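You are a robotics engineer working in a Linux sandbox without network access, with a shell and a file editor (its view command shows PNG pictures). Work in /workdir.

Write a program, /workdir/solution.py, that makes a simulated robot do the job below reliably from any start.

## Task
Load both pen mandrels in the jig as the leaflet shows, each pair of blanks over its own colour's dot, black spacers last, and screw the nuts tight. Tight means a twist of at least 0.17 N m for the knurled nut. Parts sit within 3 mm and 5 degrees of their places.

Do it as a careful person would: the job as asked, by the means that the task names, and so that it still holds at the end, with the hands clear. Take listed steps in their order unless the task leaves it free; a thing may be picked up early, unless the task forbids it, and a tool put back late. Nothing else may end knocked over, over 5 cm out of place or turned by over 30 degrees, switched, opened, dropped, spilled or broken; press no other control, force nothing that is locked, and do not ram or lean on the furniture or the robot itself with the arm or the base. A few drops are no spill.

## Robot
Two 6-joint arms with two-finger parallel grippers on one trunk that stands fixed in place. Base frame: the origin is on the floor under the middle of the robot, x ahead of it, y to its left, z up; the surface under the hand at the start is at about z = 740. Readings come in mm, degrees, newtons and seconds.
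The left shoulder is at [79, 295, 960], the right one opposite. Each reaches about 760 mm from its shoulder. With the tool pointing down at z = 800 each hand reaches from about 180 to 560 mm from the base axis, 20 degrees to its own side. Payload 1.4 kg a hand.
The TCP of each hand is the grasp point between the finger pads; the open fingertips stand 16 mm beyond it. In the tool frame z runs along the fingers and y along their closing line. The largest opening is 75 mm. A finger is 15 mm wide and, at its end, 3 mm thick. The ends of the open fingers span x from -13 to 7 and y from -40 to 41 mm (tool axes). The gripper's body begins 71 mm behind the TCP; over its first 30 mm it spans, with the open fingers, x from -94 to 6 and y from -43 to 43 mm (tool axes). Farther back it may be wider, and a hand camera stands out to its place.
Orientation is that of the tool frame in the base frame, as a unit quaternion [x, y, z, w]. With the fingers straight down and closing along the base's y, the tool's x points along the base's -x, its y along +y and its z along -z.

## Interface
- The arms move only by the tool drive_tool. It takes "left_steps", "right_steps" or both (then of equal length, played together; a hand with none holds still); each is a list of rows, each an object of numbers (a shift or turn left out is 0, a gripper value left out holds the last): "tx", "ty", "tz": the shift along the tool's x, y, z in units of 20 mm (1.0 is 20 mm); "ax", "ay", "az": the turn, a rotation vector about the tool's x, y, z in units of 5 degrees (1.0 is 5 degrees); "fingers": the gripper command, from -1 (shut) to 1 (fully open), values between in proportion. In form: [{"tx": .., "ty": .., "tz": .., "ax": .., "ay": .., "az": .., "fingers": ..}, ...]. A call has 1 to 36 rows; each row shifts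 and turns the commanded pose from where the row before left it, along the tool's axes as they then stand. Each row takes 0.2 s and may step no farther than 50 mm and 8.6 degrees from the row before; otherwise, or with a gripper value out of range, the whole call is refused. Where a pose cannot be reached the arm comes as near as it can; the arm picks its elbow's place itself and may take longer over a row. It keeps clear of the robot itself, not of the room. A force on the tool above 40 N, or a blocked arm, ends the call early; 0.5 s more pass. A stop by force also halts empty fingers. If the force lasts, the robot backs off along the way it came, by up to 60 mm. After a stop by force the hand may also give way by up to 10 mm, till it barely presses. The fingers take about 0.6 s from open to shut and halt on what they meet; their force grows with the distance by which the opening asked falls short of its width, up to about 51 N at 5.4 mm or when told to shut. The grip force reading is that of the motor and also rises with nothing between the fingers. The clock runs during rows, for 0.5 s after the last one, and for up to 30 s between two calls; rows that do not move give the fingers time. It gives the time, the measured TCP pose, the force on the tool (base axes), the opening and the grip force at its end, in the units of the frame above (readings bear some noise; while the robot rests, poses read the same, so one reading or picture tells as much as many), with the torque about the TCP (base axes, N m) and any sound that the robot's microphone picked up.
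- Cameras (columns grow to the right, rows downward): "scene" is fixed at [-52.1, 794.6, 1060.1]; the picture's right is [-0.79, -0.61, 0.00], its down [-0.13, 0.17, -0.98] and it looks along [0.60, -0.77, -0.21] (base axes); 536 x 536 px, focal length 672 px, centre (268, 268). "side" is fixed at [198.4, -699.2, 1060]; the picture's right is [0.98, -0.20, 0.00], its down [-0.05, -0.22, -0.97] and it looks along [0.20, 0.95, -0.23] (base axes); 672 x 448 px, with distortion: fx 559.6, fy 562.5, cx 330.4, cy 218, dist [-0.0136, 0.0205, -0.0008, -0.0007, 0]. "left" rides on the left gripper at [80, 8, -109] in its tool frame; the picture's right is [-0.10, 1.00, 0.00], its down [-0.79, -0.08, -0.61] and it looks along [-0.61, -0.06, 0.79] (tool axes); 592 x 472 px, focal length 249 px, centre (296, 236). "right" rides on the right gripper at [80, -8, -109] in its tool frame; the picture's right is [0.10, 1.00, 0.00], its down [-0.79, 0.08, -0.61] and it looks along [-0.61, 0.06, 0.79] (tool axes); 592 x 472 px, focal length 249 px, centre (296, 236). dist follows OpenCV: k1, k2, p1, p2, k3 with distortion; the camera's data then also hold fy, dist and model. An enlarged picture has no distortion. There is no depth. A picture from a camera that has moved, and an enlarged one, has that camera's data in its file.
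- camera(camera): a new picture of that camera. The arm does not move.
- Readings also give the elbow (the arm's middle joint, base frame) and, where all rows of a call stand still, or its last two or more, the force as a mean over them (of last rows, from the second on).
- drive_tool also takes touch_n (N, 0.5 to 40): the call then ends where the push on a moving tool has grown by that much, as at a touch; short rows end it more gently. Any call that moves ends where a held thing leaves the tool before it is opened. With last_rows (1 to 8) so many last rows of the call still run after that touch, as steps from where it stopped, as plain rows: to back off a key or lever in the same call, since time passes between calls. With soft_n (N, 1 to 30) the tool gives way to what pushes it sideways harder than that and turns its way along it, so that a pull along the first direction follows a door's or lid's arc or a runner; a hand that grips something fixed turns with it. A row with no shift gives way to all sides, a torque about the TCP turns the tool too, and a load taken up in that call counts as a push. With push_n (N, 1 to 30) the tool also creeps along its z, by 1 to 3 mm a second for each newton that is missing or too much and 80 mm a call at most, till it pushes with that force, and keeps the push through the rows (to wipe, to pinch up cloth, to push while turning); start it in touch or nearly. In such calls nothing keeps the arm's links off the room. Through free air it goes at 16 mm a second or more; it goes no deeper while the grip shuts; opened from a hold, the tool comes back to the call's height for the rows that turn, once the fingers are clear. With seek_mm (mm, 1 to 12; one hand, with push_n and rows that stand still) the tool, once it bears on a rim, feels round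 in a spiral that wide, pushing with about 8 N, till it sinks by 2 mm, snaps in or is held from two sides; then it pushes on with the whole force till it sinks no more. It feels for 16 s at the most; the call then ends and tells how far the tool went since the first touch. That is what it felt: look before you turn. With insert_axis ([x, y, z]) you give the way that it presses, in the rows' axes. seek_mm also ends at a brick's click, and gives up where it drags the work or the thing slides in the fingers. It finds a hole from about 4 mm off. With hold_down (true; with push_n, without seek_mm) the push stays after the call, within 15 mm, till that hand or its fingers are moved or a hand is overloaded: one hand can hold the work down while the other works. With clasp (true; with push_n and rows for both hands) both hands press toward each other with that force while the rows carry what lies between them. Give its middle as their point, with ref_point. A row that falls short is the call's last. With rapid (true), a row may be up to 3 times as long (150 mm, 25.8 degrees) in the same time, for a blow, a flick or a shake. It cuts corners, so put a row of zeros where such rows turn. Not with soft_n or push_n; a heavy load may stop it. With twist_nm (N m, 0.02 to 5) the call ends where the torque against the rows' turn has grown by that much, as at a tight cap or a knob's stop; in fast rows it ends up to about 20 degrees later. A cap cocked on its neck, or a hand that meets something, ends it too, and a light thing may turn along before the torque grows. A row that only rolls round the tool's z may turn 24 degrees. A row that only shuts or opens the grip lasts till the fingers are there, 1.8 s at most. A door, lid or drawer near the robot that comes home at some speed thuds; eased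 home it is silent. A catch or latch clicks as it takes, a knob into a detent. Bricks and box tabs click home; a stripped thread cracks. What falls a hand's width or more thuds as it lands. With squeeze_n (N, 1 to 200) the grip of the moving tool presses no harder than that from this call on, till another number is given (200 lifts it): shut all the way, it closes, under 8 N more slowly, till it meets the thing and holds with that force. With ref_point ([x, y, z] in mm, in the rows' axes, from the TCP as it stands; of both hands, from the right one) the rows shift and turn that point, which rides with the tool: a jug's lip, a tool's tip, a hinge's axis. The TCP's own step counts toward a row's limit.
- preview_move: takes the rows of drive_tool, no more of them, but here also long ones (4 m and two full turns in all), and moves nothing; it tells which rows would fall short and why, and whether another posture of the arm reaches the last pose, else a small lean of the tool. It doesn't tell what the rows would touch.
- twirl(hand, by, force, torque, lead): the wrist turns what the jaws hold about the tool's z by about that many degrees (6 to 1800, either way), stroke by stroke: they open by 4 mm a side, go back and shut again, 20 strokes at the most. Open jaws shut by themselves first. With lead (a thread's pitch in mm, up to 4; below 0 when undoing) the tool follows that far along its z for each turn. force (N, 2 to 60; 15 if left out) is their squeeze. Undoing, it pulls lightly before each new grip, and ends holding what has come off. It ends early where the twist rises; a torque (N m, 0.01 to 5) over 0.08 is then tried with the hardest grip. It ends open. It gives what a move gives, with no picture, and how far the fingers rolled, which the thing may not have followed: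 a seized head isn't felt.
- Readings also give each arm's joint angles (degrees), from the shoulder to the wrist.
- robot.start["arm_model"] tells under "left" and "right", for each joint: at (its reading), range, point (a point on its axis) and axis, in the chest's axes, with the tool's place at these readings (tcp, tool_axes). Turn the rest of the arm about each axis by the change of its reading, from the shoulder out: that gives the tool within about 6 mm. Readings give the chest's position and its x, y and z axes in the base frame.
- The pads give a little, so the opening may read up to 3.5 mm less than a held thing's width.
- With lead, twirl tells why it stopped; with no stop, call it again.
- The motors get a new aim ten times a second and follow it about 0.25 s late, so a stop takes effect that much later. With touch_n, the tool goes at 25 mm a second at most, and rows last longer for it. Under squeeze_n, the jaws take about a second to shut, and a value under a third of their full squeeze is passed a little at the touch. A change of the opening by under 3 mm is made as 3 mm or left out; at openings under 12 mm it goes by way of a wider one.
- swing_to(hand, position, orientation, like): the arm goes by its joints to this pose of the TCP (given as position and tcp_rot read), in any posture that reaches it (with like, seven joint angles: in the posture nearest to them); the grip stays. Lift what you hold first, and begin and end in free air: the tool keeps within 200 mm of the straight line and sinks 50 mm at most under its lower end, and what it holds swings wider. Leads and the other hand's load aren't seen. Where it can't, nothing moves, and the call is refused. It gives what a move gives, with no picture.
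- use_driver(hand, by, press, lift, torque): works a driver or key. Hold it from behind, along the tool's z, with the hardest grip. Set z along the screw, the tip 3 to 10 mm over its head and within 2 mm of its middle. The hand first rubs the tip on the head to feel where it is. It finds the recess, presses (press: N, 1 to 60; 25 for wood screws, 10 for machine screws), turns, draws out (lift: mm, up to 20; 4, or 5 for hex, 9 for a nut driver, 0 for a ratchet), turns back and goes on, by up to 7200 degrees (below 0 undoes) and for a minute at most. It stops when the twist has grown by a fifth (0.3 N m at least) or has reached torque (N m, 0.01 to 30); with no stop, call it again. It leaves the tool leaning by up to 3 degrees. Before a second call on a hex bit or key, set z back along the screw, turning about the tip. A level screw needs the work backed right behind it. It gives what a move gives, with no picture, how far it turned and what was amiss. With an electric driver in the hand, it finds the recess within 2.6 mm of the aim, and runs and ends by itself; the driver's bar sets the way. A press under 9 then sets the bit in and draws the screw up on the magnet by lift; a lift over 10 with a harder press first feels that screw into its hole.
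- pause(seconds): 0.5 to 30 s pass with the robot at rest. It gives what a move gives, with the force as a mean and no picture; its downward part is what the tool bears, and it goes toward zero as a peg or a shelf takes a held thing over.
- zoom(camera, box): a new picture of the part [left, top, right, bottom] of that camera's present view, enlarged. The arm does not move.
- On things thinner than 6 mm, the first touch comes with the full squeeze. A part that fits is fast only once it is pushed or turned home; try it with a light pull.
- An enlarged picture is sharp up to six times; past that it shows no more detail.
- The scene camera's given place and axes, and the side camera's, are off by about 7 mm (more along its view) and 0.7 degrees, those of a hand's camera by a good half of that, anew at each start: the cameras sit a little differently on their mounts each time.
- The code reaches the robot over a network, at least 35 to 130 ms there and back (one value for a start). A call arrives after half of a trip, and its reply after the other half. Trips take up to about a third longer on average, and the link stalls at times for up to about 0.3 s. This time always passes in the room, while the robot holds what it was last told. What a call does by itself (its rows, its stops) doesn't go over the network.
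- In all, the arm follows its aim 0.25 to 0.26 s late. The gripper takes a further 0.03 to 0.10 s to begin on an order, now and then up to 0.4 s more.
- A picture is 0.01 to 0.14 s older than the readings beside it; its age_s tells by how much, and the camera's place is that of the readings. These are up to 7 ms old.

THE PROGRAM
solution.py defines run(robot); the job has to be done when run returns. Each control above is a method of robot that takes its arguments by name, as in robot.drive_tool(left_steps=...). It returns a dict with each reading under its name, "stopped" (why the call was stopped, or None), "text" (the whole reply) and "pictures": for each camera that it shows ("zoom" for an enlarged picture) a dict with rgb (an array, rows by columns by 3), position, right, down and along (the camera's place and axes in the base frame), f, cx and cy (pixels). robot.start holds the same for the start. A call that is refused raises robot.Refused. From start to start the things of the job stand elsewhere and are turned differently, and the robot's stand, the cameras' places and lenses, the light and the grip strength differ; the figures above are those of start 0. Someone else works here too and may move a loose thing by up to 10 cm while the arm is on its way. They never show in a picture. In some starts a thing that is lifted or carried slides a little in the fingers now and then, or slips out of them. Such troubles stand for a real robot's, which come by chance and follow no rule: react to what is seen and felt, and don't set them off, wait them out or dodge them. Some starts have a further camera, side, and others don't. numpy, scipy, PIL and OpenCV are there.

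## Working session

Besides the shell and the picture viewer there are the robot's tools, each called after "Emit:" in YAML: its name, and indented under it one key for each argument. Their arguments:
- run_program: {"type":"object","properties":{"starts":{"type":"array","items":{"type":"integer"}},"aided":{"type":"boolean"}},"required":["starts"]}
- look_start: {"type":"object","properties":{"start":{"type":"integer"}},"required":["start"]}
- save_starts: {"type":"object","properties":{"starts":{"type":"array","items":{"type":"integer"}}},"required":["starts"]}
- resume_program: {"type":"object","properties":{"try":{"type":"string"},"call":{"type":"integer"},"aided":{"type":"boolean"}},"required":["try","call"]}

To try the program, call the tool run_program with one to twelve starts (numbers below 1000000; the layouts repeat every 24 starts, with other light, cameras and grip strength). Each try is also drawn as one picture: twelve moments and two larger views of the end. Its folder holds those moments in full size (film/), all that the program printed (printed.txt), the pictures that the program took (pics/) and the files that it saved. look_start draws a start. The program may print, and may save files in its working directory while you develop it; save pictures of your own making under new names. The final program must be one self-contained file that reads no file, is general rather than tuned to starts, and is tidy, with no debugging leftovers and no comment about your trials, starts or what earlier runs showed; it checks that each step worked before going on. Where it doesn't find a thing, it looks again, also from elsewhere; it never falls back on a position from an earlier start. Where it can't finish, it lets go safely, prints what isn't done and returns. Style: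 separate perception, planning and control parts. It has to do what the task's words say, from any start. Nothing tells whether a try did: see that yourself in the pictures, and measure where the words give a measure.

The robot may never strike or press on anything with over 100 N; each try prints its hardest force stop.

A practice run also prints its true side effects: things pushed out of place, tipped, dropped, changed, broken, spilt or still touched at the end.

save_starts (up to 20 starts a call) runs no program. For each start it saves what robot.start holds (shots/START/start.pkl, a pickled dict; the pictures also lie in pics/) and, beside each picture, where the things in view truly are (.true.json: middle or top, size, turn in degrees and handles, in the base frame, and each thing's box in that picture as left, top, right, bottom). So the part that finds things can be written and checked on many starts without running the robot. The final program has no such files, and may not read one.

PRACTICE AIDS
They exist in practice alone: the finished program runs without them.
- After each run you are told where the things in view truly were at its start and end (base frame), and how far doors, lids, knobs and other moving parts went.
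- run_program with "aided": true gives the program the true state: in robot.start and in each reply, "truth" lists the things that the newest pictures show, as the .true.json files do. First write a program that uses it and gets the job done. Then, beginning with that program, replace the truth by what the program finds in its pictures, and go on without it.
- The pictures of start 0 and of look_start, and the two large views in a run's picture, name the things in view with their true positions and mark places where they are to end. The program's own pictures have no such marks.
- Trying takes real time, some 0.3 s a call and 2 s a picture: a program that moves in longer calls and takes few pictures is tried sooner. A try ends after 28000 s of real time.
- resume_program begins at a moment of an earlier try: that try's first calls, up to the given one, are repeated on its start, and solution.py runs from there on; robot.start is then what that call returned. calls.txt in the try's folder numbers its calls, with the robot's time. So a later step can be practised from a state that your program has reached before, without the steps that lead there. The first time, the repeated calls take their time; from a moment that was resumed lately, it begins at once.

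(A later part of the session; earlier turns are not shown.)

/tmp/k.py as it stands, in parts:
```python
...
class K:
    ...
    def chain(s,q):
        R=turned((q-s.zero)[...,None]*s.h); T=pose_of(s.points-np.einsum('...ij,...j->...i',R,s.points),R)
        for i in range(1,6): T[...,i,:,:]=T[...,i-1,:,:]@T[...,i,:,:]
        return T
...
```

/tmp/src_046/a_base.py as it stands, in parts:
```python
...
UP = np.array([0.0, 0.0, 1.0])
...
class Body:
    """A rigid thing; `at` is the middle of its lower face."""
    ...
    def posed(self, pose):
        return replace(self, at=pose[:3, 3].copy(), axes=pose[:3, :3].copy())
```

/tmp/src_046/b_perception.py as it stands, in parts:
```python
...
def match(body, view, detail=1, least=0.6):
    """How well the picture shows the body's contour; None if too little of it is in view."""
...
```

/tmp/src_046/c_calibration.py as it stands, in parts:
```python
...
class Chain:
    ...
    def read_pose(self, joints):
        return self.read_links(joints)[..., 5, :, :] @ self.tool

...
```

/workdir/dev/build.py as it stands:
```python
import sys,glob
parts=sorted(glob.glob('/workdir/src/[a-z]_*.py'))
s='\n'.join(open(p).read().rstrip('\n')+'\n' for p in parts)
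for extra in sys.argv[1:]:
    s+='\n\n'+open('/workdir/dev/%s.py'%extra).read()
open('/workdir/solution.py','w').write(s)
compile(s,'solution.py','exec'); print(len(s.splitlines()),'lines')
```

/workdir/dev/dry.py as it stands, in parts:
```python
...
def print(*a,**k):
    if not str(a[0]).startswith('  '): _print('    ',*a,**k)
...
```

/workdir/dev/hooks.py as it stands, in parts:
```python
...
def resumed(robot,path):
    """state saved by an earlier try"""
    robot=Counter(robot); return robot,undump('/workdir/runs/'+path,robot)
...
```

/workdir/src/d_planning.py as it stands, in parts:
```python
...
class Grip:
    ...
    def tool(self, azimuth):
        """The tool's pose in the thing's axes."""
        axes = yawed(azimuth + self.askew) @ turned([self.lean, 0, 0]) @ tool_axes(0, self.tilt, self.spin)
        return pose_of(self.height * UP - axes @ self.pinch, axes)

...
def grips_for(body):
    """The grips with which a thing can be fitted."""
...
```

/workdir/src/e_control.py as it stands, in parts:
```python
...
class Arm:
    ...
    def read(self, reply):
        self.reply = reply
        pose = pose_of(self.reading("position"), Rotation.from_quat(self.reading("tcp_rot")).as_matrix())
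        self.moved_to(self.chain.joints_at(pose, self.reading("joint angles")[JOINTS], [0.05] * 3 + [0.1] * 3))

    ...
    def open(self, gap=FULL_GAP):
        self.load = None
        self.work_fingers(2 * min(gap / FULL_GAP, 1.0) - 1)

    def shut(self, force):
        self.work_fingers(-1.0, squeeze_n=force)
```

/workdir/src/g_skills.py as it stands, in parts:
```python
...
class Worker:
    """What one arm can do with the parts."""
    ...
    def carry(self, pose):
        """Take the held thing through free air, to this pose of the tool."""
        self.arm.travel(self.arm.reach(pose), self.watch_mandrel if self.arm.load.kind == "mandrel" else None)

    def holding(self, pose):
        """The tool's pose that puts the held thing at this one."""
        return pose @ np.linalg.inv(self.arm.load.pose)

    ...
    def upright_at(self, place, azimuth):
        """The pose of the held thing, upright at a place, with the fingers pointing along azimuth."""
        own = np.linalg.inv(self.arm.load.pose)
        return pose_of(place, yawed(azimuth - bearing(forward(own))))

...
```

```bash
cd /workdir; cat > dev/x_b1.py <<'E'
SQ=22
def tell(robot,what):
    r=robot.camera(camera='scene'); print(what,'t %.1f'%robot.t,[(t['centre'],t['tilt']) for t in r['truth'] if 'purple' in t['name']],robot.last['left_position'],robot.last['left_finger_gap'],robot.last['left_gripper_force'])
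def run(robot):
    robot,J=resumed(robot,'046_start70/job.pkl'); W=J.world
    for a in J.arms:
        a.robot=robot; a.read(robot.start); a.aim=a.joints; a.command=a.chain.read_pose(a.joints); a.load=None
    arm=J.arms[0]; w=Worker(arm,W); stack=W.stacks[0]
    g=grips_for(Body('purple',np.zeros(3)))[3]; arm.load=Body('purple',np.zeros(3)).posed(np.linalg.inv(g.tool(270.)))
    if SQ!=22: arm.shut(SQ)
    tell(robot,'start')
    try: w.carry(w.holding(w.upright_at(stack.bodies[0].top+26*UP,W.jig.yaw)))
    except Stopped as e: print(e,robot.last.get('heard'))
    for k in range(3): tell(robot,'after'); print(robot.pause(seconds=.5).get('heard'))
E
python3 dev/build.py hooks x_b1
```

```text
3227 lines
```

Emit:
resume_program:
  try: "046_start70"
  call: 280
  aided: true

```text
start 70: the program ran to its end; ended at 471 s after 10 calls; force stops 0; side effects: none; picture: runs/047_start70/film.png
truly, at the start (base frame, mm): pen mandrel middle [436.0, 300.0, 871.0], turned -90.0 degrees; steel bushing middle [384.0, 160.0, 745.0], turned 86.0 degrees; purple pen blank middle [353.0, 199.0, 765.0], turned 104.0 degrees; brass bushing middle [322.0, -175.0, 746.0], turned -165.0 degrees; purple pen blank middle [344.0, -17.0, 765.0], turned -174.0 degrees; steel bushing middle [348.0, 113.0, 745.0], turned 66.0 degrees; black spacer middle [240.0, -229.0, 748.0], turned 13.0 degrees; pen mandrel middle [504.0, 300.0, 871.0], turned -90.0 degrees; steel bushing middle [429.0, 192.0, 745.0], turned 16.0 degrees; yellow pen blank middle [566.0, 41.0, 765.0], turned 124.0 degrees; brass bushing middle [381.0, -114.0, 746.0], turned -46.0 degrees; yellow pen blank middle [289.0, 247.0, 765.0], turned 23.0 degrees; steel bushing middle [255.0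, -68.0, 745.0], turned 49.0 degrees; black spacer middle [527.0, 91.0, 748.0], turned -124.0 degrees; knurled nut middle [325.0, -85.0, 745.0], turned 171.0 degrees; knurled nut middle [442.0, -93.0, 745.0], turned 154.0 degrees
truly, at the end (base frame, mm): pen mandrel middle [440.0, -5.0, 871.0], turned -152.0 degrees; steel bushing middle [384.0, 160.0, 745.0], turned 86.0 degrees; purple pen blank middle [353.0, 199.0, 765.0], turned 104.0 degrees; brass bushing middle [322.0, -175.0, 746.0], turned -165.0 degrees; purple pen blank middle [206.0, -79.0, 750.0], turned 117.0 degrees; steel bushing middle [440.0, 105.0, 829.0], turned 83.0 degrees; black spacer middle [240.0, -229.0, 748.0], turned 13.0 degrees; pen mandrel middle [440.0, 105.0, 871.0], turned -90.0 degrees; steel bushing middle [429.0, 192.0, 745.0], turned 16.0 degrees; yellow pen blank middle [269.0, 23.0, 765.0], turned 90.0 degrees; brass bushing middle [381.0, -114.0, 746.0], turned -46.0 degrees; yellow pen blank middle [289.0, 247.0, 765.0], turned 23.0 degrees; steel bushing middle [440.0, -5.0, 829.0], turned 76.0 degrees; black spacer middle [527.0, 91.0, 748.0], turned -124.0 degrees; knurled nut middle [325.0, -85.0, 745.0], turned 171.0 degrees; knurled nut middle [442.0, -93.0, 745.0], turned 154.0 degrees
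start t 461.6 [([353.0, 199.0, 765.0], 0), ([346.0, -18.0, 820.0], 1)] [349.6, -17.1, 832.6] 18.9 17.6
the left arm was stopped: stopped in row 16 (left hand): the held thing left the tool; the commanded pose is now the measured one None
after t 467.7 [([353.0, 199.0, 765.0], 0), ([206.0, -79.0, 750.0], 90)] [357.0, 16.8, 977.2] 0.0 43.0
None
after t 468.9 [([353.0, 199.0, 765.0], 0), ([206.0, -79.0, 750.0], 90)] [357.0, 16.8, 977.2] 0.0 42.7
None
after t 470.0 [([353.0, 199.0, 765.0], 0), ([206.0, -79.0, 750.0], 90)] [357.0, 16.8, 977.2] 0.0 43.0
None
```

```bash
cd /workdir; python3 - <<'E'
import glob,re,numpy as np
for f in sorted(glob.glob('runs/0*_start*/detail.txt')):
    L=open(f).read().splitlines()
    for i,l in enumerate(L):
        m=re.match(r'\s+INJECT (\w+) \[(.*?)\]',l)
        if m and m[1]!='mandrel':
            p=np.array(m[2].split(),float); r=next((x for x in L[i+1:i+12] if x.startswith('   review')),None)
            if r:
                q=re.search(r"\('(\w+)', array\(\[(.*?)\]\), (\w+)",r); e=np.array(q[2].split(','),float)
                print(f[5:16],m[1],p,'LOST' if not r.endswith('[]') else '%.0f %s'%(np.linalg.norm((e-p)[:2]),q[3]))
E
```

```text
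038_start2/ steel [379.  -4. 964.] 34 np
038_start2/ yellow [311. 153. 949.] LOST
038_start3/ steel [ 513. -198.  940.] 5 np
038_start3/ yellow [426. -64. 882.] 4 np
038_start5/ steel [ 479. -206.  826.] 4 np
038_start5/ yellow [412. 101. 977.] 47 np
041_start25 steel [ 455.  -67. 1058.] LOST
041_start27 steel [ 501. -222.  885.] 7 np
041_start27 steel [ 520. -209.  833.] 8 np
041_start27 steel [ 528. -206.  810.] 8 np
041_start27 yellow [453. -49. 950.] LOST
041_start29 steel [ 477. -116. 1038.] 232 np
041_start29 steel [410.  -7. 937.] 67 np
041_start29 steel [ 583. -191.  878.] 5 np
041_start29 yellow [335. 187. 849.] 4 np
041_start29 purple [463.  93. 888.] 45 np
041_start29 brass [364. -46. 803.] 6 np
041_start31 steel [ 379.  -33. 1031.] 114 np
041_start31 steel [ 561. -175.  863.] 6 np
041_start31 steel [ 381.  -32. 1033.] LOST
041_start33 steel [ 420.  -92. 1037.] 81 np
041_start33 steel [422. -70. 918.] 10 np
041_start33 steel [436. -97. 948.] 125 np
041_start33 purple [623. 245. 859.] 5 np
041_start33 yellow [ 476.   38. 1055.] 267 np
041_start33 brass [ 518. -162. 1038.] 7 np
041_start33 spacer [ 353. -226.  817.] 93 np
041_start33 nut [ 423. -118.  908.] 9 np
041_start35 steel [ 502. -126.  960.] 8 np
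041_start35 steel [ 519. -121.  837.] 9 np
041_start35 steel [ 536. -101. 1062.] 128 np
041_start35 yellow [358.  -9. 880.] 7 np
041_start35 purple [ 330. -123.  856.] 34 np
041_start35 brass [ 428.   47. 1038.] 63 np
041_start35 spacer [ 438. -188.  847.] 8 np
041_start35 nut [ 469. -133.  858.] 15 np
041_start45 steel [ 450. -148.  827.] 9 np
041_start45 steel [ 472. -122.  845.] 6 np
041_start45 steel [483. -56. 987.] 46 np
041_start45 yellow [324.  22. 849.] 6 np
041_start45 purple [388. 101. 998.] 146 np
041_start45 brass [354. 106. 833.] 9 np
041_start45 spacer [ 431.  -12. 1039.] 175 np
041_start45 nut [ 342. -150.  818.] 7 np
041_start47 steel [491.  19. 926.] LOST
044_start49 steel [-15. -11. 221.] 432 np
044_start49 steel [-23.  78. 217.] 490 np
044_start49 yellow [-39. -34. 225.] 526 np
044_start49 purple [-33.  77. 224.] 451 np
044_start50 steel [-42. -35. 219.] 386 np
044_start50 steel [-30. -60. 225.] 353 np
044_start50 yellow [-44. -37. 221.] 419 np
044_start50 purple [-10.  -2. 223.] 421 np
044_start50 brass [-24.  -4. 217.] 420 np
044_start50 brass [-31.  -6. 223.] 422 np
044_start50 spacer [ -4. -84. 223.] 338 np
044_start51 steel [-19. -15. 215.] 500 np
044_start51 steel [-37. -86. 216.] 361 np
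044_start51 purple [-28.  75. 217.] 497 np
044_start51 yellow [-13. -35. 227.] 528 np
044_start51 brass [-24.  67. 221.] 501 np
044_start51 brass [-45. -66. 215.] 499 np
044_start51 spacer [ -3. -31. 218.] 497 np
044_start52 steel [-35.  51. 216.] 479 np
044_start52 steel [-36.  29. 225.] 422 np
044_start52 yellow [-20. -21. 218.] 563 np
044_start52 purple [ -6.  85. 216.] 689 np
044_start52 brass [-45.  80. 219.] 513 np
044_start52 brass [-26.  80. 219.] 638 np
044_start52 spacer [-43.  54. 218.] 615 np
044_start53 steel [-34.  -9. 215.] 316 np
044_start53 steel [-29.  71. 214.] 487 np
044_start53 brass [-10. -67. 220.] 306 np
044_start53 brass [-12.  21. 222.] 484 np
044_start54 steel [ -1. -78. 219.] 510 np
044_start54 steel [ -8.  -9. 220.] 510 np
044_start54 yellow [-34. -56. 222.] 462 np
044_start54 purple [-32.  40. 216.] 459 np
044_start54 brass [-28. -63. 217.] 510 np
044_start54 brass [-12. -24. 215.] 508 np
044_start54 spacer [-30. -78. 221.] 397 np
044_start55 steel [-45.  14. 220.] 434 np
044_start56 steel [-33.  51. 221.] 319 np
044_start56 steel [-37. -14. 221.] 321 np
```

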